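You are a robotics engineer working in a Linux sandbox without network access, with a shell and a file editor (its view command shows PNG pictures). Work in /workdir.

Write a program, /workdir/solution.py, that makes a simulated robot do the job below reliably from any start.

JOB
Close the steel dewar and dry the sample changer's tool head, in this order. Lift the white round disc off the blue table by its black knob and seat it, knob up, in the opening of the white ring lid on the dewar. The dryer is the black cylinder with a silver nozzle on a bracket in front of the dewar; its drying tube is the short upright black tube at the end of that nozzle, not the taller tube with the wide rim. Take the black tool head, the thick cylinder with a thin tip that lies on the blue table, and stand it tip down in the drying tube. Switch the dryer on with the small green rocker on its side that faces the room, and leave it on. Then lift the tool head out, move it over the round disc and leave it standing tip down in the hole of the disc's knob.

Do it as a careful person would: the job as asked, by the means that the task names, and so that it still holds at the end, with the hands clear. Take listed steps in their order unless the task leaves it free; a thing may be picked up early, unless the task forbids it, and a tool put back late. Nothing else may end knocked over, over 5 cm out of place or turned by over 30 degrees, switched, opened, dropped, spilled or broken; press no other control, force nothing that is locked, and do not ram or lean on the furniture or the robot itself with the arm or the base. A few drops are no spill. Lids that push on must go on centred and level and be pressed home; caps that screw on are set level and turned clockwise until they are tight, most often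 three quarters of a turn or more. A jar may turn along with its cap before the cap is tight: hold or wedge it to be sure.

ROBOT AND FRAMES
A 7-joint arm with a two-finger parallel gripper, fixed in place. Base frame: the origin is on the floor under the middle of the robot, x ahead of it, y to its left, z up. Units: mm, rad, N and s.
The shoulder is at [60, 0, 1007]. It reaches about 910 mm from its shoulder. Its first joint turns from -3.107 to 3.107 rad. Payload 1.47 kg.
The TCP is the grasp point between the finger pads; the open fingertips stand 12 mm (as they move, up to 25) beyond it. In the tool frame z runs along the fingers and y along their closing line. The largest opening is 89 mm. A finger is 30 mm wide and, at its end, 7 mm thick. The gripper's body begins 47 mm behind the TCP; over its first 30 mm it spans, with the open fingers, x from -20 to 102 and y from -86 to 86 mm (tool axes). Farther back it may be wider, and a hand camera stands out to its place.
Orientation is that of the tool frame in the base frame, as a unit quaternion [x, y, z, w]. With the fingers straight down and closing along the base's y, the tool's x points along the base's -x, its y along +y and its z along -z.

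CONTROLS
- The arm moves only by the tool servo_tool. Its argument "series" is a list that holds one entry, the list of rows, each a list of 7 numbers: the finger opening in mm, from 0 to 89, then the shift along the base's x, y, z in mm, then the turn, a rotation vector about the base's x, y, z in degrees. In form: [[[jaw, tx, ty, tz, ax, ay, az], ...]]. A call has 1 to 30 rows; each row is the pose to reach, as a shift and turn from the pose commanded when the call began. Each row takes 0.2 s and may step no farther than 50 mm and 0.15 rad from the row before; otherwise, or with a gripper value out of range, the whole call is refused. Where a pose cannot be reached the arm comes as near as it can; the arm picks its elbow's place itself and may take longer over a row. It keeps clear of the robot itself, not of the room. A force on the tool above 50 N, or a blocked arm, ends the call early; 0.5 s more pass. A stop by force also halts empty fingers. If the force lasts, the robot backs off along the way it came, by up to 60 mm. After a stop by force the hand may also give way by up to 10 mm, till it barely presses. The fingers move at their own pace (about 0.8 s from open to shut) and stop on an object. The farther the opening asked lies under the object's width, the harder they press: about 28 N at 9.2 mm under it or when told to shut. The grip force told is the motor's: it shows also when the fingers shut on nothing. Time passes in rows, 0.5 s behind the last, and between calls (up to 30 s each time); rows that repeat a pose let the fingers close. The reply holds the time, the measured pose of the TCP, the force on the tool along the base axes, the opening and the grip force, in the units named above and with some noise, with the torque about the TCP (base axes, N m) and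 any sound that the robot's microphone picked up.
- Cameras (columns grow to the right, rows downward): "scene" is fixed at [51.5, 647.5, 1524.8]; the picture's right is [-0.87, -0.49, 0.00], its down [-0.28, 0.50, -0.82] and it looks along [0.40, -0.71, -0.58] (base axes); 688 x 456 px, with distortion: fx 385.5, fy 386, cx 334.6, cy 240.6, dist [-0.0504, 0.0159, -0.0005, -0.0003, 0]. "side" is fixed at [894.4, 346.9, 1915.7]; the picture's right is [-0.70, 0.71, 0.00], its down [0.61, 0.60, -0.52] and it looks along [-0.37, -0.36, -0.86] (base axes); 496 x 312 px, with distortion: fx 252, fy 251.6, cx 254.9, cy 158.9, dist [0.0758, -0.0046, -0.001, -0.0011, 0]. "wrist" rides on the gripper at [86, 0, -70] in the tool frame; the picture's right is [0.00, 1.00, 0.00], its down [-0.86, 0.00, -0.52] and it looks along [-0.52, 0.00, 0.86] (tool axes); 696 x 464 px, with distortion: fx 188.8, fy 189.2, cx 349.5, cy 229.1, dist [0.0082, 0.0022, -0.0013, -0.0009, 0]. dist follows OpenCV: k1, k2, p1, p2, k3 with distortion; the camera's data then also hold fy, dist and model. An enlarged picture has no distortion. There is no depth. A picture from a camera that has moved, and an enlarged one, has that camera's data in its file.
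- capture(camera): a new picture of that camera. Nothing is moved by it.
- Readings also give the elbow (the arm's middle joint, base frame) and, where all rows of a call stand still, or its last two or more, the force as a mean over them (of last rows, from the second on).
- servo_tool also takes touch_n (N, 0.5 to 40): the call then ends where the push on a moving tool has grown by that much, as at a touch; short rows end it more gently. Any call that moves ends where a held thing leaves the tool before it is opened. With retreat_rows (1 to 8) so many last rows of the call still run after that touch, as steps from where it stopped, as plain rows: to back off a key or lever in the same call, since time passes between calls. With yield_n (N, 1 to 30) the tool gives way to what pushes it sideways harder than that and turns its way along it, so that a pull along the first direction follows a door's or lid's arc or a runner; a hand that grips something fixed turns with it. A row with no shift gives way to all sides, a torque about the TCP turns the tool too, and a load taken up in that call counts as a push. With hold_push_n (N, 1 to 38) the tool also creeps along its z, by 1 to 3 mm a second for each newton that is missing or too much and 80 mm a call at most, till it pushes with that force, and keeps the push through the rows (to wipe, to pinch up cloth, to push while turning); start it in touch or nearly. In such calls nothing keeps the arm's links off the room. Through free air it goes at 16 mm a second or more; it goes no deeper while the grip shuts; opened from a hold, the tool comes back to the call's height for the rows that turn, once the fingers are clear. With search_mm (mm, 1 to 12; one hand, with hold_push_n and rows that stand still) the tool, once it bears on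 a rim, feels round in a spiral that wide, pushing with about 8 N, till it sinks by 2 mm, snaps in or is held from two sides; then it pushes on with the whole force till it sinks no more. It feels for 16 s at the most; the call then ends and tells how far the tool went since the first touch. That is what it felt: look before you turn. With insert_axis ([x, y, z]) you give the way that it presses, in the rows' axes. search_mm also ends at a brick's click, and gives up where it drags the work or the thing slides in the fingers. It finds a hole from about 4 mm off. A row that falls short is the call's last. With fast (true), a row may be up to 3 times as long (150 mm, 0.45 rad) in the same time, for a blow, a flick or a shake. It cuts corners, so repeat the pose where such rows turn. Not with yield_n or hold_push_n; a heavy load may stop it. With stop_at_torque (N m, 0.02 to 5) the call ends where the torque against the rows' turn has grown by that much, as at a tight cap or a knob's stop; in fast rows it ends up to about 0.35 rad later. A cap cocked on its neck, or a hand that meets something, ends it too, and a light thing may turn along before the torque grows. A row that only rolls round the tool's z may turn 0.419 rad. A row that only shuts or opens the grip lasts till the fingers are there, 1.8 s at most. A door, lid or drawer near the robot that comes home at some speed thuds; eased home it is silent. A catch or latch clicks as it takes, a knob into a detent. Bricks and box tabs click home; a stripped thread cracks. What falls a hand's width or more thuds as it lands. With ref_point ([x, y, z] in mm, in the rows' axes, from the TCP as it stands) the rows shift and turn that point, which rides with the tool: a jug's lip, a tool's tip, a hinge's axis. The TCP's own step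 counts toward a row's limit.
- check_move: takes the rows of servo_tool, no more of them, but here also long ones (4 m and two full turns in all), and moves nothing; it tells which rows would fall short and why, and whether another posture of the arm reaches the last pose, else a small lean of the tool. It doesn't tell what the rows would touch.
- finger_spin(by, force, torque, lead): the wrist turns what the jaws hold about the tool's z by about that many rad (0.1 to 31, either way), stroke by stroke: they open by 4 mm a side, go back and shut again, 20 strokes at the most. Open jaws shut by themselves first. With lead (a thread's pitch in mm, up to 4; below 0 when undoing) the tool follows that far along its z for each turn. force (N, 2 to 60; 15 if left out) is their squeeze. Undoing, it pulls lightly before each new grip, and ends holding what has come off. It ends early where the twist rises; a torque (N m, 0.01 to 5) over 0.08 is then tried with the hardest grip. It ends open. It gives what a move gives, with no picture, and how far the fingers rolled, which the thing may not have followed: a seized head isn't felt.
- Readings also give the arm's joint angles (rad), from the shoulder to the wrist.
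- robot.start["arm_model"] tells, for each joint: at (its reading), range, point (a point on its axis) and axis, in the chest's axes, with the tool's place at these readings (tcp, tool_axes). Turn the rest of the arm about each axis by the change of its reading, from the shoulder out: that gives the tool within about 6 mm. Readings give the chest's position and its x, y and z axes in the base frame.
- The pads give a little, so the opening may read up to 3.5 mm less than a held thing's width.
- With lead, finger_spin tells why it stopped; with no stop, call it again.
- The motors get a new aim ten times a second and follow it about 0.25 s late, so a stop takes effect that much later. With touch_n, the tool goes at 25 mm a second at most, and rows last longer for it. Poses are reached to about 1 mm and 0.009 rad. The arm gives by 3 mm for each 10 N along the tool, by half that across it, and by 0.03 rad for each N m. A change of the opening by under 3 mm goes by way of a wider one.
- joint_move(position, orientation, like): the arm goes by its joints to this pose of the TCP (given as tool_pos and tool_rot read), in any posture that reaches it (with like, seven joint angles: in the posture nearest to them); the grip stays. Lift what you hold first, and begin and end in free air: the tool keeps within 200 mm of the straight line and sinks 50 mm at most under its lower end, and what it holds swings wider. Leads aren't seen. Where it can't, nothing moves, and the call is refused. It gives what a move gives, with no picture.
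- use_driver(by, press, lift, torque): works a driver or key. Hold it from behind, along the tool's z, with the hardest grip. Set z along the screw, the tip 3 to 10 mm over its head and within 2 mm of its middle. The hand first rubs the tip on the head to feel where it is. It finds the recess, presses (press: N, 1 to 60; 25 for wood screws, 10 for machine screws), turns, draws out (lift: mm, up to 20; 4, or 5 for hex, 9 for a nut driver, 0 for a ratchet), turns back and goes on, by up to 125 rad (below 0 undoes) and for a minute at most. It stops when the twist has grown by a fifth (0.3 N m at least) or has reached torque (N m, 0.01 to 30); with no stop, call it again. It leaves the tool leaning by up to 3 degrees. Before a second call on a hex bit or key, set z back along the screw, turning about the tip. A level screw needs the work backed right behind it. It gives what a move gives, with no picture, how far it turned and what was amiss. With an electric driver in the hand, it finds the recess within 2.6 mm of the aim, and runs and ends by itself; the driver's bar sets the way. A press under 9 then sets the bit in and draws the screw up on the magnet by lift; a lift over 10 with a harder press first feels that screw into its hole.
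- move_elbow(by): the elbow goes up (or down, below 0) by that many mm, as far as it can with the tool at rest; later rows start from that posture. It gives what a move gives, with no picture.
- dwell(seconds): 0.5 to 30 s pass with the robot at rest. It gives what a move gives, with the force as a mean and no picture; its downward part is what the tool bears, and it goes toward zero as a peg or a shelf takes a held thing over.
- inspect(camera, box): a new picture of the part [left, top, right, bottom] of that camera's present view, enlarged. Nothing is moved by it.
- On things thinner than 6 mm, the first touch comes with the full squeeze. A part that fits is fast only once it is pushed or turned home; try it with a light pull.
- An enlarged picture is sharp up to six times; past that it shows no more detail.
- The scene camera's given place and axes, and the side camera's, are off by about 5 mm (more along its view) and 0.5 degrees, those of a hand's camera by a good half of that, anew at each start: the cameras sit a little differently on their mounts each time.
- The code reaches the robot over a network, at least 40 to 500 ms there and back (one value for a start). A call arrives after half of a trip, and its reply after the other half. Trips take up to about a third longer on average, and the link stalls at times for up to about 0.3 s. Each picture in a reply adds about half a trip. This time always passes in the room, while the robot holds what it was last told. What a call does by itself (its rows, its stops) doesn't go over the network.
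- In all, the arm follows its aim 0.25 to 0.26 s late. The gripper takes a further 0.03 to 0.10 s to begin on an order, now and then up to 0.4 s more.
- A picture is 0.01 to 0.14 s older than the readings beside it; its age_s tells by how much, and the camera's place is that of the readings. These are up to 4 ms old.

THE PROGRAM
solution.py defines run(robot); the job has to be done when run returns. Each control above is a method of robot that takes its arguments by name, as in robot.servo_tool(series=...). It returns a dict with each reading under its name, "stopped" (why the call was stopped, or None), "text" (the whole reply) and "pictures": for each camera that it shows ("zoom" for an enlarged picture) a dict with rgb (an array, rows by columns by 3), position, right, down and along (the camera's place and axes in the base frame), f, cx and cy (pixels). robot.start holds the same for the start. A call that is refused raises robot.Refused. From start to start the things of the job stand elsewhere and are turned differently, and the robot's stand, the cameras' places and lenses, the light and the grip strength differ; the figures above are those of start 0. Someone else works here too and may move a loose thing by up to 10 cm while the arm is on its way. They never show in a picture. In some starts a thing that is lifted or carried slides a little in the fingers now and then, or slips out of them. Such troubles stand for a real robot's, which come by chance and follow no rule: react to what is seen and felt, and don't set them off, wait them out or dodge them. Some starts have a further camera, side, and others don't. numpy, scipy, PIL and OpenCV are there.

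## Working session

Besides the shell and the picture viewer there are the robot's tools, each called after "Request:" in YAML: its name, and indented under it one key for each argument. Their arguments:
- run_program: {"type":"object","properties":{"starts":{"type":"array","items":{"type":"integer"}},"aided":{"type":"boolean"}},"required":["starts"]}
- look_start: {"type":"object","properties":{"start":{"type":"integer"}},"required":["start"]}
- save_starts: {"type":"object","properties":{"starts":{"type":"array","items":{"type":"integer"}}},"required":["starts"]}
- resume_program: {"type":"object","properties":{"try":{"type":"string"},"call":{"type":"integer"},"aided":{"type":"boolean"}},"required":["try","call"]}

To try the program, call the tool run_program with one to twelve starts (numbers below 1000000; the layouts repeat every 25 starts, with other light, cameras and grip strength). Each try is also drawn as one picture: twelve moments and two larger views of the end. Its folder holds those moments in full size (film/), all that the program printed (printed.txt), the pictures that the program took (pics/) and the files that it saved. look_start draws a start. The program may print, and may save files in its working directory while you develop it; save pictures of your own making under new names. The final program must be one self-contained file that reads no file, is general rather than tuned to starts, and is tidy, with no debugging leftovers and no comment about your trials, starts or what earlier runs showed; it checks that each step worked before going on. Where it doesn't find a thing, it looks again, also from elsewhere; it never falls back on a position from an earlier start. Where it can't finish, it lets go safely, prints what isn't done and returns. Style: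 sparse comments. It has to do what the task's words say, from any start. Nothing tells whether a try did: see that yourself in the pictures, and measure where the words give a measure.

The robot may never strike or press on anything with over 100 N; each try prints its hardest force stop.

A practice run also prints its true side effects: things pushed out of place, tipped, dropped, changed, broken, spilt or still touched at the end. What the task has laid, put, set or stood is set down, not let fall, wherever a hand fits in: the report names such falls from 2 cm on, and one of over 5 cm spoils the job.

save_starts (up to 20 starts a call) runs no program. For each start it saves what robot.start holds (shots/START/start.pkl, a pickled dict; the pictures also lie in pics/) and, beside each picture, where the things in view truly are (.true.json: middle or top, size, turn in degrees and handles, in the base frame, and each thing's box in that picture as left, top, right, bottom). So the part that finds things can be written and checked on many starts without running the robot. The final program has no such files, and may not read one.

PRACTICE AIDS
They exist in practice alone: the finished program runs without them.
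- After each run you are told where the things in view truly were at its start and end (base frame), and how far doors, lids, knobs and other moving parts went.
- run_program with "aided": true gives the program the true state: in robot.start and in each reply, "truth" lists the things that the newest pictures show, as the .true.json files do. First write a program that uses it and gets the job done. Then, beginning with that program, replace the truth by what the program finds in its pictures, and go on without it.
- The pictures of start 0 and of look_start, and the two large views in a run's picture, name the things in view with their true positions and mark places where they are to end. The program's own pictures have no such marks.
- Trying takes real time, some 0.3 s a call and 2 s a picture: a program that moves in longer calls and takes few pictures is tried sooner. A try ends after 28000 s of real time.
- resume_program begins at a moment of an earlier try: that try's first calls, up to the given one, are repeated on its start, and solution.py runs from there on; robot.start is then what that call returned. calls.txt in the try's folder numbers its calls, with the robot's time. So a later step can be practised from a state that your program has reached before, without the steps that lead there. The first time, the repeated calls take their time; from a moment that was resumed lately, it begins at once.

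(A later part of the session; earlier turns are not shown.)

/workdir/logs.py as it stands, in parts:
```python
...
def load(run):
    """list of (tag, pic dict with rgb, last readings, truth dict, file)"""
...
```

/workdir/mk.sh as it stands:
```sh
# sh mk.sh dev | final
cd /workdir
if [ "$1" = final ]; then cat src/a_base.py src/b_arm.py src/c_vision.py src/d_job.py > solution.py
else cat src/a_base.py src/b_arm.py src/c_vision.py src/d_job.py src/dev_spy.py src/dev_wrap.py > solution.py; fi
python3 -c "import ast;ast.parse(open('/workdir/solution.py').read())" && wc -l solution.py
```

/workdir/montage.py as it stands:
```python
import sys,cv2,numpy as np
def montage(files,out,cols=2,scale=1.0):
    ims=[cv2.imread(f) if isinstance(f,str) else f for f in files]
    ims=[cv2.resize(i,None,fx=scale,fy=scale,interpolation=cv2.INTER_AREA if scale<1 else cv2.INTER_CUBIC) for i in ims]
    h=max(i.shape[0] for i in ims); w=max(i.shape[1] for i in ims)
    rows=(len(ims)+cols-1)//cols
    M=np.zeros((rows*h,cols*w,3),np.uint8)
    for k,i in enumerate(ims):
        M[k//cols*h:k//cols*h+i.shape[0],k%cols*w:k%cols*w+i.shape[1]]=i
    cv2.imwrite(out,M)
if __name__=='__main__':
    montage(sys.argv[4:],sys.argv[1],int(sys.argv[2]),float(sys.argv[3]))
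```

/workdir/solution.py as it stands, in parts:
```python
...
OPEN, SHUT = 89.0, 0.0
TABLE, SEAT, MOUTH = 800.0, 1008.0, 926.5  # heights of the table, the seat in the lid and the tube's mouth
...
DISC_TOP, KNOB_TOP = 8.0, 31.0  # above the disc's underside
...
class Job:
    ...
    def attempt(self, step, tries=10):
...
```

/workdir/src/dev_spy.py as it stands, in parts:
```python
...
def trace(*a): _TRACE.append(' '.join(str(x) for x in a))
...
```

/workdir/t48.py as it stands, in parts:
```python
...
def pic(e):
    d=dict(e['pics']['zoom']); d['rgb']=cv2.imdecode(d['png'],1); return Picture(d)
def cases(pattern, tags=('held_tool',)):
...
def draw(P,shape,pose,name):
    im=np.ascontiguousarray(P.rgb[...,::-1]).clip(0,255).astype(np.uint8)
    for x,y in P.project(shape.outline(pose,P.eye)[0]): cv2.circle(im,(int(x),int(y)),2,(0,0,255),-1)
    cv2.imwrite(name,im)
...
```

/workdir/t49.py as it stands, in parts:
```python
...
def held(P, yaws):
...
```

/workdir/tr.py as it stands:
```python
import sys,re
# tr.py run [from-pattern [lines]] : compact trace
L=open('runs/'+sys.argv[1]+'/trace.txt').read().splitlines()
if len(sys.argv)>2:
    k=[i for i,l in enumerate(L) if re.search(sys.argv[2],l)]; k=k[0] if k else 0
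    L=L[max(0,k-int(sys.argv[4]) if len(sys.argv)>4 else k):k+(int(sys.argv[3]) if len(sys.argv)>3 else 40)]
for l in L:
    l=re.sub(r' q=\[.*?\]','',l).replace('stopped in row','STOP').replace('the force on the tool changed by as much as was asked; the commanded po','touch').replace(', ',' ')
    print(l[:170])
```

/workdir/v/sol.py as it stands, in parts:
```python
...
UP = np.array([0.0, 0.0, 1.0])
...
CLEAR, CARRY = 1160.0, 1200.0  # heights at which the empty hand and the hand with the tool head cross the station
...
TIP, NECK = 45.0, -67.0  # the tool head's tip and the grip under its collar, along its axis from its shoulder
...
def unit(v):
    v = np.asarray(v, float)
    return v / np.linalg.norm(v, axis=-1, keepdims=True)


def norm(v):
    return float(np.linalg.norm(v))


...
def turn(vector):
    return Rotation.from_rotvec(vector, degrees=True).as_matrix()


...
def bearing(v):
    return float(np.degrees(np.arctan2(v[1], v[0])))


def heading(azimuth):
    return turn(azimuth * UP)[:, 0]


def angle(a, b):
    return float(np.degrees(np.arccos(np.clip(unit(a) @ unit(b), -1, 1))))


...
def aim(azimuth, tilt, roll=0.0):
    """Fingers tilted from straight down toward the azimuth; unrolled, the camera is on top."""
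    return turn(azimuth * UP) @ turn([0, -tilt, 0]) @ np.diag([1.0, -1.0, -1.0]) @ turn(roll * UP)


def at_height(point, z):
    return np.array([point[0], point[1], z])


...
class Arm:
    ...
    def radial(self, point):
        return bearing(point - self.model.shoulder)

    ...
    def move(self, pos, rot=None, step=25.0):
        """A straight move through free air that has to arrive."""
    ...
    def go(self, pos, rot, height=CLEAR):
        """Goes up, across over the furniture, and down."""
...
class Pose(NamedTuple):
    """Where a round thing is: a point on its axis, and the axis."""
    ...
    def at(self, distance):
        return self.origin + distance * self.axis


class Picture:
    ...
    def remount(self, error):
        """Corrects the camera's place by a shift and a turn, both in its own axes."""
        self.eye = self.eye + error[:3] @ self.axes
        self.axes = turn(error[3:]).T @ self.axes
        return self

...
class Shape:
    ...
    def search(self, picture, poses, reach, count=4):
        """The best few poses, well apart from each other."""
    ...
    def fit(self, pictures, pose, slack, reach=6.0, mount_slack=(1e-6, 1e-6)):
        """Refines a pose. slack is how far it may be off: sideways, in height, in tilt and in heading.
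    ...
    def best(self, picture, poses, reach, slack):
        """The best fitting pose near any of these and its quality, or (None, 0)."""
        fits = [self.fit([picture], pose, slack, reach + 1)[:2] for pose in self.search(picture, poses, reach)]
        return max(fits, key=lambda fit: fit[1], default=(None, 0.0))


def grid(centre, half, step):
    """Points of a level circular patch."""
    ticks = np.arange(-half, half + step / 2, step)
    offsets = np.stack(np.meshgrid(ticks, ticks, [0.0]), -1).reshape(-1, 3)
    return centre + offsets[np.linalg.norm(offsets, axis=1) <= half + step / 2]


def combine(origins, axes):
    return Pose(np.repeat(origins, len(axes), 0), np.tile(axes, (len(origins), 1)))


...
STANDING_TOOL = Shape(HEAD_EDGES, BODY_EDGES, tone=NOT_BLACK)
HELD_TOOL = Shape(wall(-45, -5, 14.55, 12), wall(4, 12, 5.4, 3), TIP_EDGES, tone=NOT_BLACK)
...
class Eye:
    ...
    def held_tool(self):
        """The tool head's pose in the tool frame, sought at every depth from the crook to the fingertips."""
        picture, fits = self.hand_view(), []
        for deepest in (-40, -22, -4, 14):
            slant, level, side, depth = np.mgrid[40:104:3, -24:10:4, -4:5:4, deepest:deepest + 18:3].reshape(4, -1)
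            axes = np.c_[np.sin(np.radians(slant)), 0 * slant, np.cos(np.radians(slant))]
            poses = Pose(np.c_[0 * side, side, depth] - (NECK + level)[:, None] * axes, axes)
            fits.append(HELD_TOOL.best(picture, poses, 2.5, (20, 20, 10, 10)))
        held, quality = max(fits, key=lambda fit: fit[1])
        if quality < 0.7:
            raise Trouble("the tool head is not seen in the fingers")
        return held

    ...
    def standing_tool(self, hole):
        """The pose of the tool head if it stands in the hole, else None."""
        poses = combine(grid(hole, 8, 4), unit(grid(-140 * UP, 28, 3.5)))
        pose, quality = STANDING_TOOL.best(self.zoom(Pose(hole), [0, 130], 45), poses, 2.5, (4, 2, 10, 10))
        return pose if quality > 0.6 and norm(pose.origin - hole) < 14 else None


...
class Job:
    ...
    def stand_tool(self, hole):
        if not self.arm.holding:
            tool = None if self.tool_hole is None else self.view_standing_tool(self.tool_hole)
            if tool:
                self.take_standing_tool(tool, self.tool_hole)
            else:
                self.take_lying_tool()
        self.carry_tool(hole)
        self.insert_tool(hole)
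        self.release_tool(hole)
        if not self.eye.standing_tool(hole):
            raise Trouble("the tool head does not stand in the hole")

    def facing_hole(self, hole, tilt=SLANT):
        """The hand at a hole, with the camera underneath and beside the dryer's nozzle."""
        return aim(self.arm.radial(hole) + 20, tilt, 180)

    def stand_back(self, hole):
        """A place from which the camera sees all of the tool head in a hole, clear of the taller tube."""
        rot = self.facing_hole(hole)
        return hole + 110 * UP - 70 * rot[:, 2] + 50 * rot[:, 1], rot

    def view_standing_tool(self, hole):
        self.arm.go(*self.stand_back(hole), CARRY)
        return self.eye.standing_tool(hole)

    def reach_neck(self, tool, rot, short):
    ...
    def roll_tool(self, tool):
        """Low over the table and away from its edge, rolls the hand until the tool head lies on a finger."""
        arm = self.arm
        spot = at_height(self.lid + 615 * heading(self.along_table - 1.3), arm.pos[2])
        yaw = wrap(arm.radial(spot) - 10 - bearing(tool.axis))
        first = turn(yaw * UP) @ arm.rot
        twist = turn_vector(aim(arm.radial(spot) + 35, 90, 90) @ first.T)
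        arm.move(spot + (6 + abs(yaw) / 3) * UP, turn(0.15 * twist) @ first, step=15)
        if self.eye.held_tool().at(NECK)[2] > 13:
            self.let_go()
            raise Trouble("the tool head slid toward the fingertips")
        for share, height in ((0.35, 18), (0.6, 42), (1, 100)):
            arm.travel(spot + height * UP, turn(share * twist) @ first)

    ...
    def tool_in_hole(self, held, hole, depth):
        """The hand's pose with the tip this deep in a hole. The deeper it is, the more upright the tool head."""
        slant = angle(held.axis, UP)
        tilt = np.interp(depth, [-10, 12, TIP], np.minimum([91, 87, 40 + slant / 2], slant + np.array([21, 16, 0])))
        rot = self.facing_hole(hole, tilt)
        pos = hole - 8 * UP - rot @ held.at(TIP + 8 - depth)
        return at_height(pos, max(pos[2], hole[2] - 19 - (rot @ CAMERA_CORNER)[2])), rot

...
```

```bash
cd /workdir && cat > t51.py <<'EOF'
from t48 import *
from multiprocessing import Pool
def world(pattern):
    for run in sorted(glob.glob('runs/'+pattern+'*')):
        try: L=pickle.load(open(run+'/log.pkl','rb')); T=open(run+'/trace.txt').read()
        except FileNotFoundError: continue
        m=re.search(r'CAL (\[.*?\]) (\[.*?\])',T)
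        if not m: continue
        err=np.array(eval(m.group(2)))
        for k,e in enumerate(L):
            if e['tag']=='standing_tool' and e['call']=='inspect':
                t={t['name']:t for t in e['out'].get('truth',[])}.get('tool head')
                if t and t['centre'][2]>1050: yield run[5:],k,pic(e).remount(err),at_height(eval(m.group(1)),1039.),t
def stand(P,hole):
    poses = combine(grid(hole, 8, 4), unit(grid(-140 * UP, 28, 3.5)))
    return STANDING_TOOL.best(P, poses, 2.5, (4, 2, 10, 10))
def work(c):
    run,k,P,hole,t=c
    p,q=stand(P,hole); draw(P,STANDING_TOOL,p,'v/s_%s_%d.png'%(run,k))
    return '%s %d q=%.2f'%(run,k,q)+' off '+' '.join('%.2f'%stand(P,hole+d*P.axes[0])[1] for d in (-70,-50,50,70))
if __name__=='__main__':
    C=[c for pat in sys.argv[1:] for c in world(pat)]
    with Pool(2) as p:
        for s in p.imap(work,C): print(s)
EOF
OMP_NUM_THREADS=1 python3 t51.py 055 050; python3 montage.py v/m.png 3 0.9 v/s_055_start35_165.png v/s_055_start35_193.png v/s_055_start47_142.png 2>&1 | tail -1
```

```text
055_start25 129 q=0.84 off 0.36 0.33 0.45 0.44
055_start33 153 q=0.81 off 0.19 0.34 0.48 0.39
055_start35 165 q=0.67 off 0.23 0.34 0.39 0.39
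055_start35 170 q=0.80 off 0.27 0.36 0.36 0.42
055_start35 193 q=0.77 off 0.22 0.36 0.38 0.36
055_start36 153 q=0.70 off 0.30 0.38 0.39 0.39
055_start37 129 q=0.81 off 0.00 0.41 0.41 0.39
055_start39 142 q=0.72 off 0.31 0.30 0.36 0.31
055_start44 154 q=0.75 off 0.34 0.33 0.48 0.39
055_start47 142 q=0.67 off 0.31 0.33 0.39 0.39
050_start15 129 q=0.78 off 0.30 0.41 0.45 0.41
050_start18 142 q=0.73 off 0.36 0.39 0.34 0.39
050_start20 128 q=0.80 off 0.33 0.30 0.41 0.39
050_start3 180 q=0.69 off 0.34 0.38 0.33 0.41
050_start6 127 q=0.73 off 0.30 0.34 0.41 0.41
```

```bash
cd /workdir && python3 - <<'EOF'
import re
p='src/c_vision.py'; s=open(p).read()
old=s[s.index("        picture, fits = self.hand_view(), []"):s.index("        held, quality = max(fits")]
new='''        picture, fits = self.hand_view(), []
        axes = np.array([aim(lean, 180 - slant)[:, 2] for slant in range(40, 104, 3) for lean in range(-12, 13, 6)])
        for deepest in (-40, -22, -4, 14):
            necks = combine(np.arange(deepest, deepest + 18, 3)[:, None] * UP, axes)
            origins = np.vstack([necks.at(level - NECK) for level in range(-8, 25, 4)])
            fits.append(HELD_TOOL.best(picture, Pose(origins, np.resize(axes, origins.shape)), 2.5, (20, 20, 10, 10)))
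'''
s=s.replace(old,new)
s=s.replace("return pose if quality > 0.6 and norm(pose.origin - hole) < 14 else None","return pose if quality > 0.55 and norm(pose.origin - hole) < 14 else None")
open(p,'w').write(s)
p='src/d_job.py'; s=open(p).read()
s=s.replace('''        rot = self.facing_hole(hole, tilt)
        pos = hole''','''        rot = self.facing_hole(hole, tilt) @ turn(-bearing(held.axis) * UP)
        pos = hole''')
s=s.replace('''        self.arm.go(*self.stand_back(hole), CARRY)
        return self.eye.standing_tool(hole)
''','''        pos, rot = self.stand_back(hole)
        if norm(pos - self.arm.pos) > 80:
            self.arm.go(pos, rot, CARRY)
        for shift in ([0, 0, 0], [0, 25, 0], [-25, 0, -25]):
            self.arm.move(pos + rot @ shift, rot)
            tool = self.eye.standing_tool(hole)
            if tool:
                return tool
        return None
''')
s=s.replace("        if not self.eye.standing_tool(hole):\n","        if not self.view_standing_tool(hole):\n")
s=s.replace("aim(arm.radial(spot) + 35, 90, 90)","aim(arm.radial(spot) + 35, 92, 125)")
s=s.replace("rolls the hand until the tool head lies on a finger.","rolls the hand until the collar rests on a finger.")
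open(p,'w').write(s)
EOF
sh mk.sh final && cp solution.py v/sol.py && sh mk.sh dev && cat > t52.py <<'EOF'
from t48 import *
import time
from multiprocessing import Pool
class E(Eye):
    def __init__(s,P): s.P=P
    def hand_view(s): return s.P
def work(c):
    run,k,P,c,o,rot,t=c
    s='%s %d o=%.1f true %s'%(run,k,o,None if c is None else c.round(0))
    t0=time.process_time()
    try:
        p=E(P).held_tool(); q=HELD_TOOL.fit([P],p,(0.3,)*4,1.5)[1]
        s+=' | q=%.2f'%q+' %s sl %.0f yaw %.0f'%(p.at(-47.2).round(0),angle(p.axis,UP),bearing(p.axis))+' %.1fs'%(time.process_time()-t0)
    except Trouble as e: s+=str(e)
    return s
if __name__=='__main__':
    cv2.setNumThreads(1)
    C=[c for pat in sys.argv[1:] for c in cases(pat)]
    with Pool(2) as p:
        for s in p.imap(work,C): print(s)
EOF
OMP_NUM_THREADS=1 python3 t52.py 055
```

```text
972 solution.py
1045 solution.py
055_start25 61 o=29.4 true [19. -1. 10.] | q=0.98 [18. -1. 14.] sl 70 yaw 0 2.8s
055_start25 71 o=29.4 true [24. -1.  7.] | q=0.98 [23.  1.  9.] sl 67 yaw -0 3.0s
055_start25 116 o=28.8 true [24. -1.  5.] | q=0.86 [24.  0.  6.] sl 67 yaw -0 3.0s
055_start27 62 o=29.3 true [19. -1. 10.] | q=0.98 [18. -0. 14.] sl 70 yaw -0 3.0s
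055_start27 73 o=34.8 true [ 35.   8. -31.] | q=0.71 [ 36.   8. -30.] sl 88 yaw 12 3.0s
055_start27 78 o=31.9 true [ 34.   8. -31.] | q=0.96 [ 35.   9. -27.] sl 90 yaw 9 2.9s
055_start27 83 o=31.9 true [ 34.   8. -30.] | q=0.99 [ 35.   9. -27.] sl 90 yaw 9 3.0s
055_start27 88 o=31.9 true [ 35.   8. -31.] | q=0.94 [ 35.   9. -27.] sl 90 yaw 9 3.0s
055_start27 93 o=31.9 true [ 34.   8. -30.] | q=0.96 [ 35.   9. -27.] sl 90 yaw 9 2.6s
055_start27 98 o=31.9 true [ 35.   7. -30.] | q=0.99 [ 35.   9. -27.] sl 90 yaw 9 3.1s
055_start27 103 o=31.9 true [ 35.   7. -30.] | q=0.96 [ 35.   9. -27.] sl 90 yaw 9 3.2s
055_start27 108 o=31.9 true [ 35.   8. -31.] | q=0.99 [ 35.   9. -27.] sl 90 yaw 9 2.9s
055_start27 113 o=31.9 true [ 35.   8. -31.] | q=0.99 [ 35.   9. -26.] sl 90 yaw 9 3.2s
055_start27 118 o=31.9 true [ 35.   8. -31.] | q=0.94 [ 35.   9. -27.] sl 90 yaw 9 3.1s
055_start28 107 o=29.2 true [19. -0. 10.] | q=0.93 [18. -0. 14.] sl 70 yaw 1 2.9s
055_start33 84 o=29.3 true [20. -0.  8.] | q=0.98 [20. -0. 11.] sl 70 yaw 0 2.9s
055_start33 95 o=29.3 true [23. -1.  9.] | q=0.93 [22.  1. 11.] sl 65 yaw 0 3.2s
055_start33 140 o=28.7 true [19. -1.  3.] | q=0.91 [18. -0.  6.] sl 71 yaw 1 3.3s
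055_start35 97 o=29.2 true [18. -1.  9.] | q=0.98 [19. -0. 13.] sl 70 yaw 0 3.1s
055_start35 107 o=29.2 true [22. -1. 11.] | q=0.91 [20.  1. 12.] sl 58 yaw 0 3.0s
055_start35 152 o=28.9 true [19. -1.  3.] | q=0.97 [18.  1.  8.] sl 72 yaw 0 3.1s
055_start35 180 o=28.8 true [20. -1.  2.] | q=0.95 [19.  1.  5.] sl 71 yaw -0 2.9s
055_start36 85 o=29.2 true [20. -1.  9.] | q=0.98 [19.  0. 13.] sl 70 yaw 0 3.0s
055_start36 95 o=29.2 true [23. -0. 10.] | q=0.98 [21.  0. 13.] sl 63 yaw -0 3.2s
055_start36 140 o=28.7 true [21. -1.  3.] | q=0.79 [19.  0.  6.] sl 61 yaw -0 3.1s
055_start37 61 o=29.3 true [18. -1.  9.] | q=0.98 [18. -0. 13.] sl 70 yaw 0 3.1s
055_start37 71 o=29.3 true [19. -1. 10.] | q=0.93 [17.  1. 12.] sl 69 yaw -0 3.1s
055_start37 116 o=29.0 true [19. -1.  4.] | q=0.91 [18.  1.  8.] sl 71 yaw -0 3.1s
055_start39 62 o=29.3 true [20. -1.  8.] | q=0.97 [18.  0. 12.] sl 70 yaw 0 3.0s
055_start39 73 o=29.3 true [20. -1.  8.] | q=0.91 [18. -0. 11.] sl 69 yaw -0 3.1s
055_start39 118 o=29.2 true [18. -1.  4.] | q=0.78 [17.  1.  8.] sl 71 yaw -0 2.9s
055_start39 129 o=29.2 true [18. -0.  3.] | q=0.81 [18. -0.  6.] sl 70 yaw 0 3.1s
055_start44 64 o=29.9 true [17. -2. 26.] | q=1.00 [15. -1. 29.] sl 67 yaw 1 3.1s
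055_start44 85 o=29.4 true [20. -1. 10.] | q=0.98 [18. -1. 13.] sl 70 yaw 0 3.1s
055_start44 96 o=29.4 true [ 30.   0. -26.] | q=0.96 [ 29.  -0. -22.] sl 86 yaw 0 3.2s
055_start44 141 o=28.6 true [26. -1.  4.] | q=0.88 [23. -0.  6.] sl 67 yaw 0 3.2s
055_start47 62 o=29.4 true [19. -1. 10.] | q=0.98 [19. -1. 14.] sl 70 yaw 0 2.9s
055_start47 73 o=29.4 true [18. -1. 10.] | q=0.97 [19.  0. 12.] sl 69 yaw 0 2.9s
055_start47 118 o=29.0 true [19. -0.  2.] | q=0.90 [18.  0.  7.] sl 72 yaw -0 3.3s
055_start47 129 o=29.0 true [18. -1.  3.] | q=0.84 [20.  0.  4.] sl 68 yaw 0 3.0s
```

```bash
cd /workdir && cat src/exp17.py; cat mk_exp.sh; grep -n "CAL" runs/055_start27/trace.txt; grep -n "measure-tube" -A1 runs/055_start27/trace.txt | cut -c1-120; sed -n 68,74p runs/055_start27/calls.txt | cut -c1-150; grep -n ARMSTART -r src/*.py armconst.py | cut -c1-200
```

```text
SAVE_PICS = True
def _run(robot):
    job = Job(robot); arm = job.arm; eye = job.eye
    job.find_lid()
    job.along_table = bearing(job.disc_hints[0].origin - job.lid)
    job.along_table = 90 + 45 * round((job.along_table - 90) / 45)
    job.tube = at_height(job.lid + turn((job.along_table - 90) * UP) @ [-244, -386, 0], MOUTH)
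    job.attempt(job.take_lying_tool)
    def look():
        robot.tag = 'held'
        o = robot.capture(camera='wrist')
        t = {t['name']: t for t in o['truth']}.get('tool head')
        print('(%.0f,%.0f,t%d,o%.0f)' % (*((np.array(t['centre']) - arm.pos) @ arm.rot)[[0, 2]], t['tilt'], arm.opening) if t else '?', end=' ')
        try: p = eye.held_tool(); print('seen', np.round(((p.at(-47) - arm.pos) @ arm.rot)), 'slant %.0f' % angle(p.axis, arm.rot[:, 2]))
        except Trouble as e: print(e)
    p = at_height(arm.pos, 960)
    arm.travel(p, job.facing_hole(p, 95)); look()
    for tilt in (95, 110, 125):
        arm.travel(at_height(p, 1050), job.facing_hole(p, tilt))
        arm.grip(33); arm.rest(1); arm.grip(SHUT)
        arm.travel(at_height(p, 1050), job.facing_hole(p, 95)); look()
cat src/a_base.py src/b_arm.py armconst.py src/dev_spy.py src/exp_main.py > solution.py
16:      CAL [528.8, 290.5, 1008.0] [-3.83, -0.67, -3.57, -0.24, -0.23, -0.14] [528.0, 291.0, 1008.0]
21:#14 inspect measure-tube | round disc [288.0, 515.0, 815.0] t0 y-36.0 | tool head [56.0, 724.0, 825.0] t83 y-45.0
22-      BEST measure q=0.87 [628.7, -155.0, 926.8] tilt 0.0 az 117
--
24:#16 inspect measure-tube | round disc [288.0, 515.0, 815.0] t0 y-36.0 | tool head [56.0, 724.0, 825.0] t83 y-45.0
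25-      BEST measure q=0.88 [628.6, -154.6, 927.0] tilt 0.0 az 129
68 141.5 s joint_move
69 143.1 s joint_move
70 145.6 s joint_move
71 148.5 s joint_move
72 149.7 s dwell
73 149.8 s inspect
74 152.7 s dwell
src/dev_spy.py:8:        if 'arm_model' not in self.start: self.start.update(ARMSTART)
armconst.py:1:ARMSTART={'arm_model': {'at': [-0.94091, -0.20682, 0.0, 1.42942, 0.0, 1.91899, 2.20086], 'range': [[-3.05433, 3.05433], [-2.02458, 2.05949], [-3.05433, 3.05433], [-0.05236, 3.15905], [-3
```

```bash
cd /workdir && cat > src/exp24.py <<'EOF'

def _run(robot):
    robot.start['pictures'] = robot.capture(camera='wrist')['pictures']
    job = Job(robot); arm = job.arm; eye = job.eye
    job.lid = np.array([528.8, 290.5, 1008.0]); job.tube = np.array([628.6, -154.6, 926.9]); job.along_table = bearing(job.lid - job.tube) + 32.3
    job.knob = at_height(job.lid, SEAT + KNOB_TOP)
    eye.error = np.array([-3.83, -0.67, -3.57, -0.24, -0.23, -0.14]); arm.jaw = SHUT
    print(job.attempt(job.WHICH, 4))
EOF
sh mk.sh dev; cat armconst.py >> solution.py; sed s/WHICH/stand_tool_in_tube/ src/exp24.py >> solution.py
```

```text
1045 solution.py
```

Request:
resume_program:
  try: "055_start27"
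  call: 71
  aided: true

```text
start 27: the program ran to its end; ended at 177 s after 19 calls; force stops 0; side effects: none; picture: runs/056_start27/film.png
truly, at the start (base frame, mm): round disc middle [288.0, 515.0, 815.0], turned -36.0 degrees; ring lid seat top [528.0, 291.0, 1008.0], turned -45.0 degrees; tool head middle [56.0, 724.0, 825.0], turned -45.0 degrees; drying tube top [628.0, -154.0, 882.0], turned -45.0 degrees; disc port top [288.0, 515.0, 786.0], turned -36.0 degrees; ring lid middle [528.0, 291.0, 1005.0], turned -45.0 degrees
truly, at the end (base frame, mm): round disc middle [529.0, 290.0, 1023.0], turned -128.0 degrees; ring lid seat top [528.0, 291.0, 1008.0], turned -45.0 degrees; tool head middle [626.0, -157.0, 975.0], turned 20.0 degrees; drying tube top [628.0, -154.0, 882.0], turned -45.0 degrees; disc port top [529.0, 290.0, 994.0], turned -128.0 degrees; arm power lead middle [783.0, 7.0, 804.0]; arm signal lead middle [800.0, -15.0, 802.0]; arm power plug middle [809.0, 55.0, 816.0], turned -112.0 degrees; red stop button middle [905.0, -66.0, 860.0], slid to 0.0 (shut 0.0, open 5.0); control pendant middle [887.0, -120.0, 835.0], turned -45.0 degrees; ring lid middle [528.0, 291.0, 1005.0], turned -45.0 degrees; arm signal plug middle [856.0, 49.0, 805.0], turned -108.0 degrees; blue sample puck middle [600.0, 269.0, 862.0], turned -45.0 degrees
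truly, parts that move: right mirror knob turns from -150 (shut) to 150 (open) degrees: 40 at the start, 40 to 40 on the way, 40 at the end; goniometer turntable turns from -16 (shut) to 16 (open) degrees: 0 at the start, 0 to 0 on the way, 0 at the end; red stop button slides from 0 (shut) to 5 (open) mm: 0 at the start, 0 to 0 on the way, 0 at the end; left mirror knob turns from -150 (shut) to 150 (open) degrees: 0 at the start, 0 to 0 on the way, 0 at the end; scan button slides from 0 (shut) to 3 (open) mm: -0 at the start, -0 to -0 on the way, -0 at the end
True
```

```bash
cd /workdir && python3 tr.py 056_start27 insert_tool 30 | grep -v BEST; sh mk.sh dev; cat armconst.py >> solution.py; sed s/WHICH/stand_tool_in_knob/ src/exp24.py >> solution.py
```

```text
>> insert_tool
#4 dwell t=154 p=[628.6 -154.4 1092.7] F=[0.1 0.7 -3.7] o=32.2  
#5 inspect held_tool | round disc [529.0 290.0 1023.0] t0 y-128.0 | tool head [598.0 -158.0 1051.0] t2 y20.0
#6 servo t=160 p=[666.4 -151.9 1068.8] F=[-0.7 1.0 -3.4] o=32.2  
#7 dwell t=162 p=[666.4 -151.9 1068.9] F=[0.2 -0.5 -4.5] o=32.2  
#8 inspect still_holds | round disc [529.0 290.0 1023.0] t0 y-128.0 | tool head [633.0 -155.0 1030.0] t3 y20.0
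      STILL q=0.89
#9 servo t=164 p=[673.7 -151.2 1043.2] F=[0.0 -0.1 -3.9] o=32.2  
#10 dwell t=165 p=[673.7 -151.7 1043.4] F=[0.3 -0.2 -4.3] o=32.2  
#11 inspect still_holds | round disc [529.0 290.0 1023.0] t0 y-128.0 | tool head [638.0 -155.0 1006.0] t7 y21.0
      STILL q=0.79
#12 servo t=168 p=[666.2 -153.2 1013.9] F=[0.7 -0.6 -1.5] o=32.2  
>> release_tool
#13 servo t=170 p=[666.0 -153.0 1012.8] F=[-0.7 -0.8 1.3] o=88.3  
#14 servo t=172 p=[650.4 -155.2 994.3] F=[-1.2 -0.4 0.9] o=88.3  
#15 dwell t=173 p=[649.9 -155.5 993.9] F=[0.0 0.2 0.4] o=88.3  
#16 servo t=175 p=[593.6 -160.1 1013.3] F=[0.8 1.0 0.2] o=88.3  
#17 servo t=176 p=[559.1 -110.3 1059.7] F=[0.1 0.0 -0.4] o=88.3  
>> view_standing_tool
#18 servo t=177 p=[559.0 -110.4 1059.7] F=[-0.4 0.9 0.4] o=88.3  
#19 inspect standing_tool | round disc [529.0 290.0 1023.0] t0 y-128.0 | tool head [626.0 -157.0 975.0] t0 y20.0
1045 solution.py
```

Request:
resume_program:
  try: "055_start27"
  call: 71
  aided: true

```text
start 27: the program ran to its end; ended at 216 s after 42 calls; force stops 0; side effects: none; picture: runs/057_start27/film.png
truly, at the start (base frame, mm): round disc middle [288.0, 515.0, 815.0], turned -36.0 degrees; ring lid seat top [528.0, 291.0, 1008.0], turned -45.0 degrees; tool head middle [56.0, 724.0, 825.0], turned -45.0 degrees; drying tube top [628.0, -154.0, 882.0], turned -45.0 degrees; disc port top [288.0, 515.0, 786.0], turned -36.0 degrees; ring lid middle [528.0, 291.0, 1005.0], turned -45.0 degrees
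truly, at the end (base frame, mm): round disc middle [529.0, 290.0, 1023.0], turned -128.0 degrees; ring lid seat top [528.0, 291.0, 1008.0], turned -45.0 degrees; tool head middle [527.0, 289.0, 1086.0], turned 66.0 degrees; drying tube top [628.0, -154.0, 882.0], turned -45.0 degrees; disc port top [529.0, 290.0, 994.0], turned -128.0 degrees; ring lid middle [528.0, 291.0, 1005.0], turned -45.0 degrees; small spot lamp middle [540.0, 589.0, 943.0], turned -45.0 degrees; spot lamp lead middle [488.0, 571.0, 883.0]
truly, parts that move: red stop button slides from 0 (shut) to 5 (open) mm: 0 at the start, 0 to 0 on the way, 0 at the end; goniometer turntable turns from -16 (shut) to 16 (open) degrees: 0 at the start, 0 to 0 on the way, 0 at the end; right mirror knob turns from -150 (shut) to 150 (open) degrees: 40 at the start, 40 to 40 on the way, 40 at the end
stand tool in knob: the tool head's tip missed the hole
stand tool in knob: the tool head's tip missed the hole
True
```

```bash
cd /workdir && python3 tr.py 057_start27 insert_tool 75 | grep -v "q=0.00"
```

```text
>> insert_tool
#5 dwell t=158 p=[529.0 290.1 1200.3] F=[0.3 -0.1 -3.9] o=32.2  
#6 inspect held_tool | round disc [529.0 290.0 1023.0] t0 y-128.0 | tool head [511.0 266.0 1159.0] t2 y67.0
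      BEST held_tool q=0.76 [86.3 -0.1 -33.4] tilt 84.7 az -1
      BEST held_tool q=0.81 [82.9 -0.1 -33.3] tilt 83.1 az -1
      BEST held_tool q=0.62 [80.8 -1.0 -17.9] tilt 79.8 az 0
      BEST held_tool q=0.52 [82.0 -1.5 -10.0] tilt 89.8 az 1
#7 servo t=164 p=[553.9 318.8 1176.9] F=[-0.1 0.4 -4.4] o=32.2  
#8 dwell t=165 p=[553.7 318.7 1177.0] F=[0.3 0.1 -3.8] o=32.2  
#9 inspect still_holds | round disc [529.0 290.0 1023.0] t0 y-128.0 | tool head [533.0 293.0 1138.0] t3 y68.0
      STILL q=0.71
#10 servo t=167 p=[555.4 320.4 1168.9] F=[-0.4 -0.4 -4.3] o=32.2 STOP 3: touchs 
#11 dwell t=168 p=[555.1 319.7 1170.0] F=[-0.4 0.0 -4.7] o=32.2  
#12 inspect still_holds | round disc [529.0 290.0 1023.0] t0 y-128.0 | tool head [534.0 293.0 1132.0] t5 y68.0
      STILL q=0.69
!! stand_tool after call 12: the tool head's tip missed the hole
>> recover
#13 dwell t=170 p=[555.1 319.8 1170.0] F=[-0.2 0.5 -3.7] o=32.2  
>> stand_tool
>> carry_tool
#14 joint t=172 p=[554.5 319.2 1184.7] F=[0.4 0.3 -3.1] o=32.2  
#15 joint t=175 p=[544.4 264.8 1204.0] F=[0.4 1.3 -4.9] o=32.2  
>> insert_tool
#16 dwell t=176 p=[544.4 264.7 1204.3] F=[0.2 0.4 -4.6] o=32.2  
#17 inspect held_tool | round disc [529.0 290.0 1023.0] t0 y-128.0 | tool head [525.0 241.0 1163.0] t2 y64.0
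      BEST held_tool q=0.86 [85.8 0.1 -34.7] tilt 81.9 az -1
      BEST held_tool q=0.76 [82.9 0.2 -33.1] tilt 83.8 az -1
      BEST held_tool q=0.62 [81.7 -1.0 -14.3] tilt 87.1 az 1
      BEST held_tool q=0.61 [82.0 -1.4 -9.3] tilt 88.7 az 2
#18 servo t=182 p=[555.5 321.0 1179.3] F=[0.1 -0.5 -4.5] o=32.2  
#19 dwell t=183 p=[555.6 320.6 1179.6] F=[-0.4 0.1 -4.4] o=32.2  
#20 inspect still_holds | round disc [529.0 290.0 1023.0] t0 y-128.0 | tool head [535.0 295.0 1140.0] t3 y67.0
      STILL q=0.76
#21 servo t=185 p=[556.4 323.5 1169.3] F=[-0.2 0.7 -4.3] o=32.2 STOP 4: touchs 
#22 dwell t=186 p=[556.6 323.7 1170.5] F=[-0.2 0.4 -4.1] o=32.2  
#23 inspect still_holds | round disc [529.0 290.0 1023.0] t0 y-128.0 | tool head [535.0 296.0 1133.0] t6 y68.0
      STILL q=0.81
!! stand_tool after call 23: the tool head's tip missed the hole
>> recover
#24 dwell t=188 p=[556.6 323.7 1170.4] F=[-0.1 -0.2 -5.1] o=32.2  
>> stand_tool
>> carry_tool
#25 joint t=190 p=[556.6 322.8 1185.2] F=[0.4 -0.4 -4.5] o=32.2  
#26 joint t=192 p=[515.5 311.2 1203.7] F=[-0.2 0.0 -4.3] o=32.2  
>> insert_tool
#27 dwell t=194 p=[515.6 311.1 1203.7] F=[-1.0 0.5 -3.7] o=32.2  
#28 inspect held_tool | round disc [529.0 290.0 1023.0] t0 y-128.0 | tool head [498.0 286.0 1162.0] t2 y70.0
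      BEST held_tool q=0.55 [82.5 6.6 -11.9] tilt 67.9 az 5
      BEST held_tool q=0.76 [83.6 0.0 -34.7] tilt 87.0 az 1
      BEST held_tool q=0.60 [81.5 -0.8 -13.1] tilt 87.4 az 1
      BEST held_tool q=0.35 [86.7 9.1 11.8] tilt 89.3 az 8
#29 servo t=199 p=[549.0 318.9 1178.4] F=[1.0 -0.4 -3.5] o=32.2  
#30 dwell t=200 p=[548.6 318.3 1177.4] F=[-0.4 0.2 -4.2] o=32.2  
#31 inspect still_holds | round disc [529.0 290.0 1023.0] t0 y-128.0 | tool head [529.0 291.0 1138.0] t3 y67.0
      STILL q=0.64
#32 servo t=202 p=[553.7 326.2 1152.6] F=[-0.1 0.6 -3.7] o=32.2  
#33 dwell t=203 p=[553.8 325.9 1153.1] F=[-0.1 -0.3 -3.8] o=32.2  
#34 inspect still_holds | round disc [529.0 290.0 1023.0] t0 y-128.0 | tool head [533.0 297.0 1116.0] t7 y67.0
      STILL q=0.81
#35 servo t=207 p=[552.0 323.1 1125.1] F=[0.0 0.8 -1.9] o=32.2 STOP 11: touch 
>> release_tool
#36 servo t=208 p=[552.1 323.1 1125.4] F=[0.4 -0.3 -0.4] o=88.7  
#37 servo t=211 p=[542.6 311.0 1106.5] F=[-0.5 0.2 -0.7] o=88.7  
#38 dwell t=212 p=[542.4 311.2 1106.5] F=[-0.4 -1.3 0.3] o=88.7  
#39 servo t=214 p=[507.8 267.4 1126.9] F=[0.8 -0.3 -0.3] o=88.7  
#40 servo t=215 p=[449.4 268.9 1174.6] F=[-0.2 0.4 -0.6] o=88.7  
>> view_standing_tool
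#41 servo t=216 p=[449.2 269.2 1173.9] F=[-0.1 -0.9 0.6] o=88.7  
#42 inspect standing_tool | round disc [529.0 290.0 1023.0] t0 y-128.0 | tool head [527.0 289.0 1086.0] t0 y66.0
      BEST standing_tool q=0.88 [530.4 294.1 1039.3] tilt 1.3 az 31
```

```bash
cd /workdir && grep -A4 "^#5 " runs/056_start27/trace.txt | cut -c1-120; cat > t53.py <<'EOF'
from t52 import *
import t48
def cases2(run):
    L=pickle.load(open('runs/'+run+'/log.pkl','rb')); err=np.array([-3.83, -0.67, -3.57, -0.24, -0.23, -0.14])
    for k,e in enumerate(L):
        if e['tag']=='held_tool' and e['call']=='inspect':
            P=pic(e).remount(err); pos=np.array(e['last']['tool_pos']); rot=Rotation.from_quat(e['last']['tool_rot']).as_matrix()
            P.eye,P.axes=(P.eye-pos)@rot,P.axes@rot
            t={t['name']:t for t in e['out'].get('truth',[])}.get('tool head')
            yield run,k,P,(np.array(t['centre'])-pos)@rot
if __name__=='__main__':
  n=0
  for r in ('056_start27','057_start27'):
    for run,k,P,c in cases2(r):
        p=E(P).held_tool(); print(run,k,c.round(),p.origin.round(1),p.at(-47.2).round(),p.at(TIP).round(),angle(p.axis,UP)); draw(P,HELD_TOOL,p,'v/o%d.png'%n); n+=1
EOF
python3 t53.py; python3 montage.py v/m.png 2 1.0 v/o0.png v/o1.png v/o2.png v/o3.png
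```

```text
#5 inspect held_tool | round disc [529.0, 290.0, 1023.0] t0 y-128.0 | tool head [598.0, -158.0, 1051.0] t2 y20.0
      BEST held_tool q=0.91 [86.3, 0.6, -34.3] tilt 84.4 az -0
      BEST held_tool q=0.91 [86.3, 0.6, -34.3] tilt 84.4 az -0
      BEST held_tool q=0.67 [85.2, 0.3, -33.3] tilt 79.8 az 1
      BEST held_tool q=0.30 [76.3, -13.6, 3.3] tilt 77.7 az -13
056_start27 5 [ 39.  -1. -34.] [ 86.3   0.6 -34.3] [ 39.   1. -30.] [131.   0. -38.] 95.36355075428372
057_start27 6 [ 39.  -1. -34.] [ 86.5  -0.1 -33.2] [ 39.   0. -30.] [131.  -1. -37.] 94.44796615751163
057_start27 17 [ 38.  -1. -34.] [ 85.9   0.1 -34.4] [ 39.   1. -28.] [130.  -1. -40.] 97.5754663096269
057_start27 28 [ 39.  -0. -34.] [ 83.6   0.  -34.6] [ 36.  -1. -32.] [129.   1. -37.] 92.84854169577822
```

View /workdir/v/m.png

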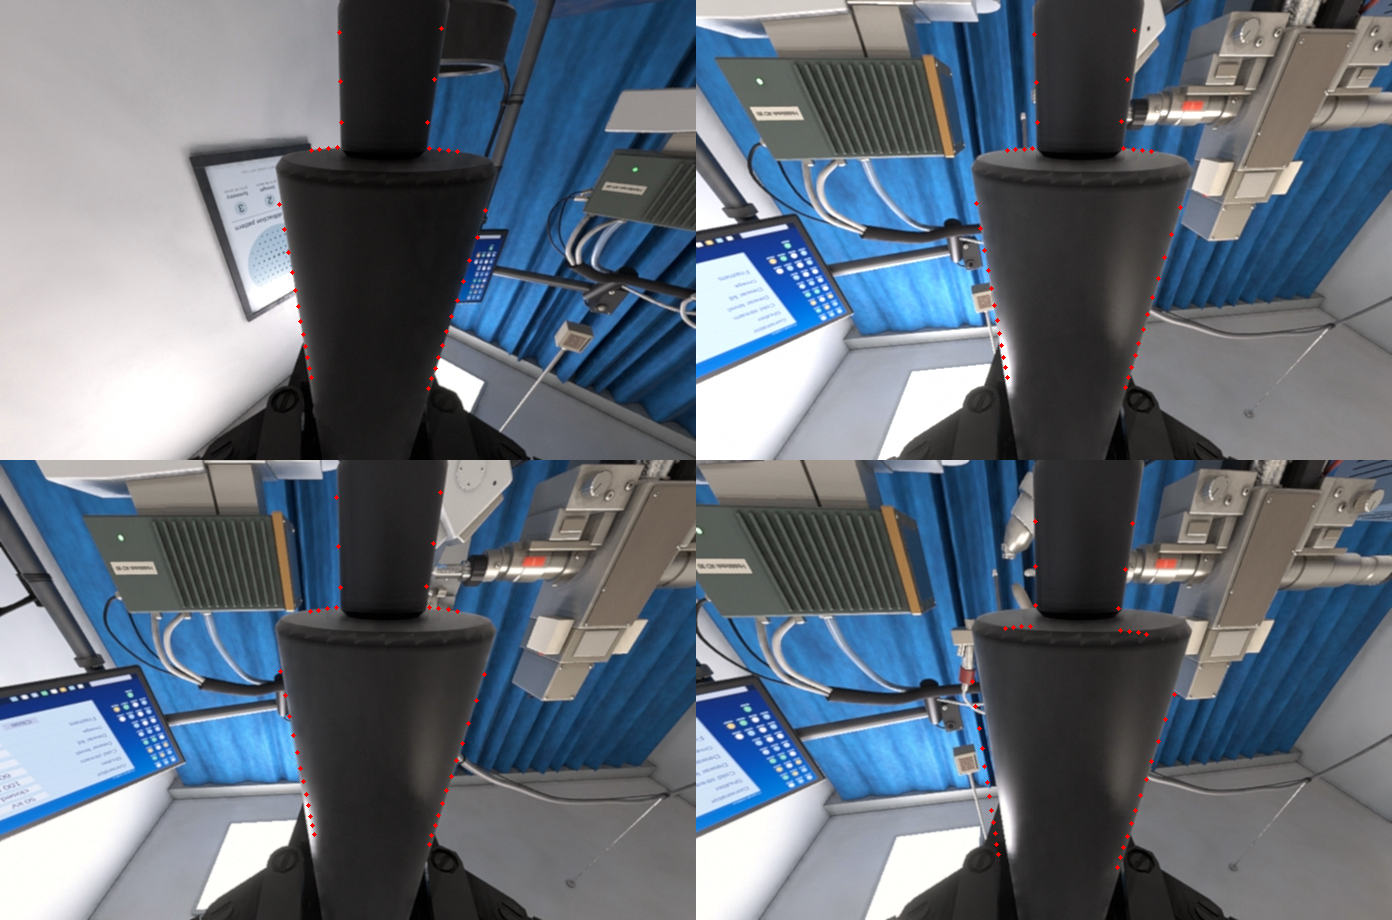

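```bash
cd /workdir && cat > t54.py <<'EOF'
from t48 import *
import re
def sim(run):
    L=pickle.load(open('runs/'+run+'/log.pkl','rb')); T=open('runs/'+run+'/trace.txt').read().split('\n')
    calls=[i for i,l in enumerate(T) if l.startswith('#') and 'REFUSED' not in l]
    held=None
    for k,e in enumerate(L):
        if k==0: continue
        line=calls[k-1]
        if e['tag']=='held_tool' and e['call']=='inspect':
            B=[re.search(r'q=(\S+) (\[.*\]) tilt (\S+) az (\S+)',l) for l in T[line+1:line+5]]
            B=[b for b in B if b]
            b=max(B,key=lambda b:float(b.group(1))); o=np.array(eval(b.group(2))); sl=float(b.group(3)); 
            if o[2]<-30: sl=180-sl
            held=Pose(o,aim(float(b.group(4)),180-sl)[:,2]); n=0
        if e['tag']=='still_holds' and e['call']=='inspect':
            pos=np.array(e['last']['tool_pos']); rot=Rotation.from_quat(e['last']['tool_rot']).as_matrix()
            tr={t['name']:t for t in e['out']['truth']}
            if pos[2]<1100: continue
            hole=at_height(tr['round disc']['centre'],1039.)
            o=pos+rot@held.origin; a=rot@held.axis; cross=o+a*(1031-o[2])/a[2]; tip=o+TIP*a
            f=heading(bearing(rot[:,2])); s=np.cross(UP,f)
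            print(run,k,'n',n,'cross fwd %.1f side %.1f | tip fwd %.1f side %.1f z %.1f'%((cross-hole)@f,(cross-hole)@s,(tip-hole)@f,(tip-hole)@s,tip[2]-1039),'tilt %.1f roll %.1f'%(angle(rot[:,2],-UP),np.degrees(np.arcsin(rot[2,1]))),np.round(e['last']['joint angles'],2)); n+=1
for r in sorted(glob.glob('runs/05[57]*')): sim(r[5:])
EOF
python3 t54.py
```

```text
055_start25 119 n 0 cross fwd 0.4 side 0.1 | tip fwd -6.1 side 0.0 z 8.9 tilt 88.4 roll 0.3 [-0.7  -0.09  0.22  2.12  2.25  0.65  0.79]
055_start25 122 n 1 cross fwd 2.6 side -0.0 | tip fwd 3.5 side -0.0 z -11.2 tilt 83.7 roll 0.0 [-0.68 -0.02  0.24  2.05  2.18  0.55  0.84]
055_start33 143 n 0 cross fwd 1.2 side 0.5 | tip fwd -5.2 side 0.2 z 9.7 tilt 90.9 roll -0.1 [-0.78 -0.52 -0.06  2.56  2.21  0.69  0.77]
055_start33 146 n 1 cross fwd 1.3 side -2.1 | tip fwd 2.3 side -2.1 z -11.8 tilt 87.1 roll -0.0 [-0.77 -0.46 -0.05  2.52  2.2   0.65  0.78]
055_start35 155 n 0 cross fwd 0.6 side -0.8 | tip fwd -5.1 side -0.8 z 8.6 tilt 91.0 roll -0.1 [-0.67 -0.11  0.24  2.18  2.31  0.73  0.72]
055_start35 158 n 1 cross fwd 0.7 side -0.5 | tip fwd 1.9 side -0.5 z -12.5 tilt 87.0 roll 0.2 [-0.65 -0.05  0.26  2.13  2.27  0.65  0.75]
055_start35 183 n 0 cross fwd 1.1 side -1.3 | tip fwd -5.6 side -1.3 z 9.8 tilt 91.2 roll -0.1 [-0.4  -0.11 -0.02  2.18  2.31  0.71  0.7 ]
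055_start35 186 n 1 cross fwd 0.7 side -1.7 | tip fwd 1.7 side -1.7 z -11.3 tilt 86.9 roll 0.1 [-0.39 -0.05 -0.01  2.13  2.26  0.64  0.74]
055_start36 143 n 0 cross fwd 0.8 side 0.7 | tip fwd -5.7 side 0.7 z 8.8 tilt 82.0 roll 0.0 [-0.37 -0.29 -0.03  2.28  2.05  0.53  0.94]
055_start36 146 n 1 cross fwd 0.2 side -1.2 | tip fwd 1.7 side -1.2 z -13.2 tilt 77.1 roll -0.0 [-0.36 -0.22 -0.01  2.23  1.98  0.46  1.02]
055_start37 119 n 0 cross fwd 0.8 side 0.7 | tip fwd -5.3 side 0.7 z 9.0 tilt 91.1 roll -0.1 [-0.72 -0.08  0.22  2.15  2.32  0.72  0.71]
055_start37 122 n 1 cross fwd 0.6 side 1.2 | tip fwd 1.6 side 1.2 z -11.4 tilt 87.0 roll -0.1 [-0.7  -0.02  0.24  2.1   2.27  0.64  0.74]
055_start39 121 n 0 cross fwd -0.4 side -1.2 | tip fwd -4.6 side -1.2 z 10.5 tilt 91.3 roll 0.0 [ 0.39 -0.41 -0.01  2.46  2.27  0.71  0.74]
055_start39 124 n 1 cross fwd -2.8 side -0.4 | tip fwd -3.6 side -0.4 z -3.8 tilt 88.2 roll 0.2 [ 0.4  -0.37 -0.    2.44  2.23  0.67  0.77]
055_start39 132 n 0 cross fwd -1.2 side -0.3 | tip fwd -7.4 side -0.3 z 8.3 tilt 91.3 roll -0.0 [ 0.42 -0.44 -0.05  2.5   2.26  0.72  0.73]
055_start39 135 n 1 cross fwd -0.6 side -0.1 | tip fwd 0.5 side -0.1 z -11.9 tilt 86.5 roll -0.1 [ 0.43 -0.38 -0.02  2.45  2.22  0.64  0.77]
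055_start44 144 n 0 cross fwd -1.0 side 0.3 | tip fwd -7.5 side 0.3 z 9.0 tilt 88.3 roll 0.2 [-0.78 -0.86 -0.05  2.75  1.98  0.59  1.03]
055_start44 147 n 1 cross fwd -0.1 side -0.3 | tip fwd 1.1 side -0.2 z -12.2 tilt 83.6 roll 0.2 [-0.78 -0.78 -0.02  2.71  1.96  0.55  1.05]
055_start47 121 n 0 cross fwd 1.0 side 0.5 | tip fwd -5.5 side 0.5 z 8.8 tilt 89.3 roll 0.2 [ 0.4  -0.44 -0.02  2.48  2.21  0.67  0.8 ]
055_start47 124 n 1 cross fwd -0.6 side 0.2 | tip fwd -3.2 side 0.2 z -0.0 tilt 86.2 roll -0.2 [ 0.4  -0.42 -0.    2.44  2.17  0.62  0.83]
055_start47 132 n 0 cross fwd 0.6 side -0.6 | tip fwd -5.8 side -0.5 z 8.7 tilt 89.2 roll -0.2 [ 0.43 -0.44 -0.05  2.47  2.2   0.66  0.78]
055_start47 135 n 1 cross fwd 0.7 side 0.3 | tip fwd 1.7 side 0.3 z -11.6 tilt 84.0 roll 0.0 [ 0.44 -0.37 -0.02  2.41  2.15  0.58  0.84]
057_start27 9 n 0 cross fwd -1.0 side 0.9 | tip fwd 0.9 side 0.7 z 9.9 tilt 90.8 roll 1.5 [ 0.43 -0.19  0.04  2.2   2.33  0.62  0.75]
057_start27 12 n 1 cross fwd -2.6 side 0.0 | tip fwd -1.0 side -0.1 z 4.0 tilt 89.2 roll 1.4 [ 0.43 -0.18  0.05  2.19  2.31  0.6   0.77]
057_start27 20 n 0 cross fwd -0.4 side 0.3 | tip fwd 1.8 side 0.3 z 9.6 tilt 91.0 roll 1.2 [ 0.42 -0.19  0.06  2.19  2.34  0.61  0.74]
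057_start27 23 n 1 cross fwd -3.9 side 1.2 | tip fwd -2.0 side 1.2 z 2.7 tilt 88.0 roll 1.2 [ 0.43 -0.17  0.06  2.17  2.28  0.57  0.79]
057_start27 31 n 0 cross fwd -0.7 side 0.2 | tip fwd -0.1 side 0.3 z 9.2 tilt 91.1 roll -1.2 [ 0.41 -0.21  0.07  2.22  2.35  0.62  0.7 ]
057_start27 34 n 1 cross fwd 0.4 side 0.8 | tip fwd -0.1 side 0.8 z -12.3 tilt 87.0 roll -1.3 [ 0.41 -0.16  0.08  2.19  2.31  0.57  0.71]
```

```bash
cd /workdir && sh mk.sh dev
```

```text
1045 solution.py
```

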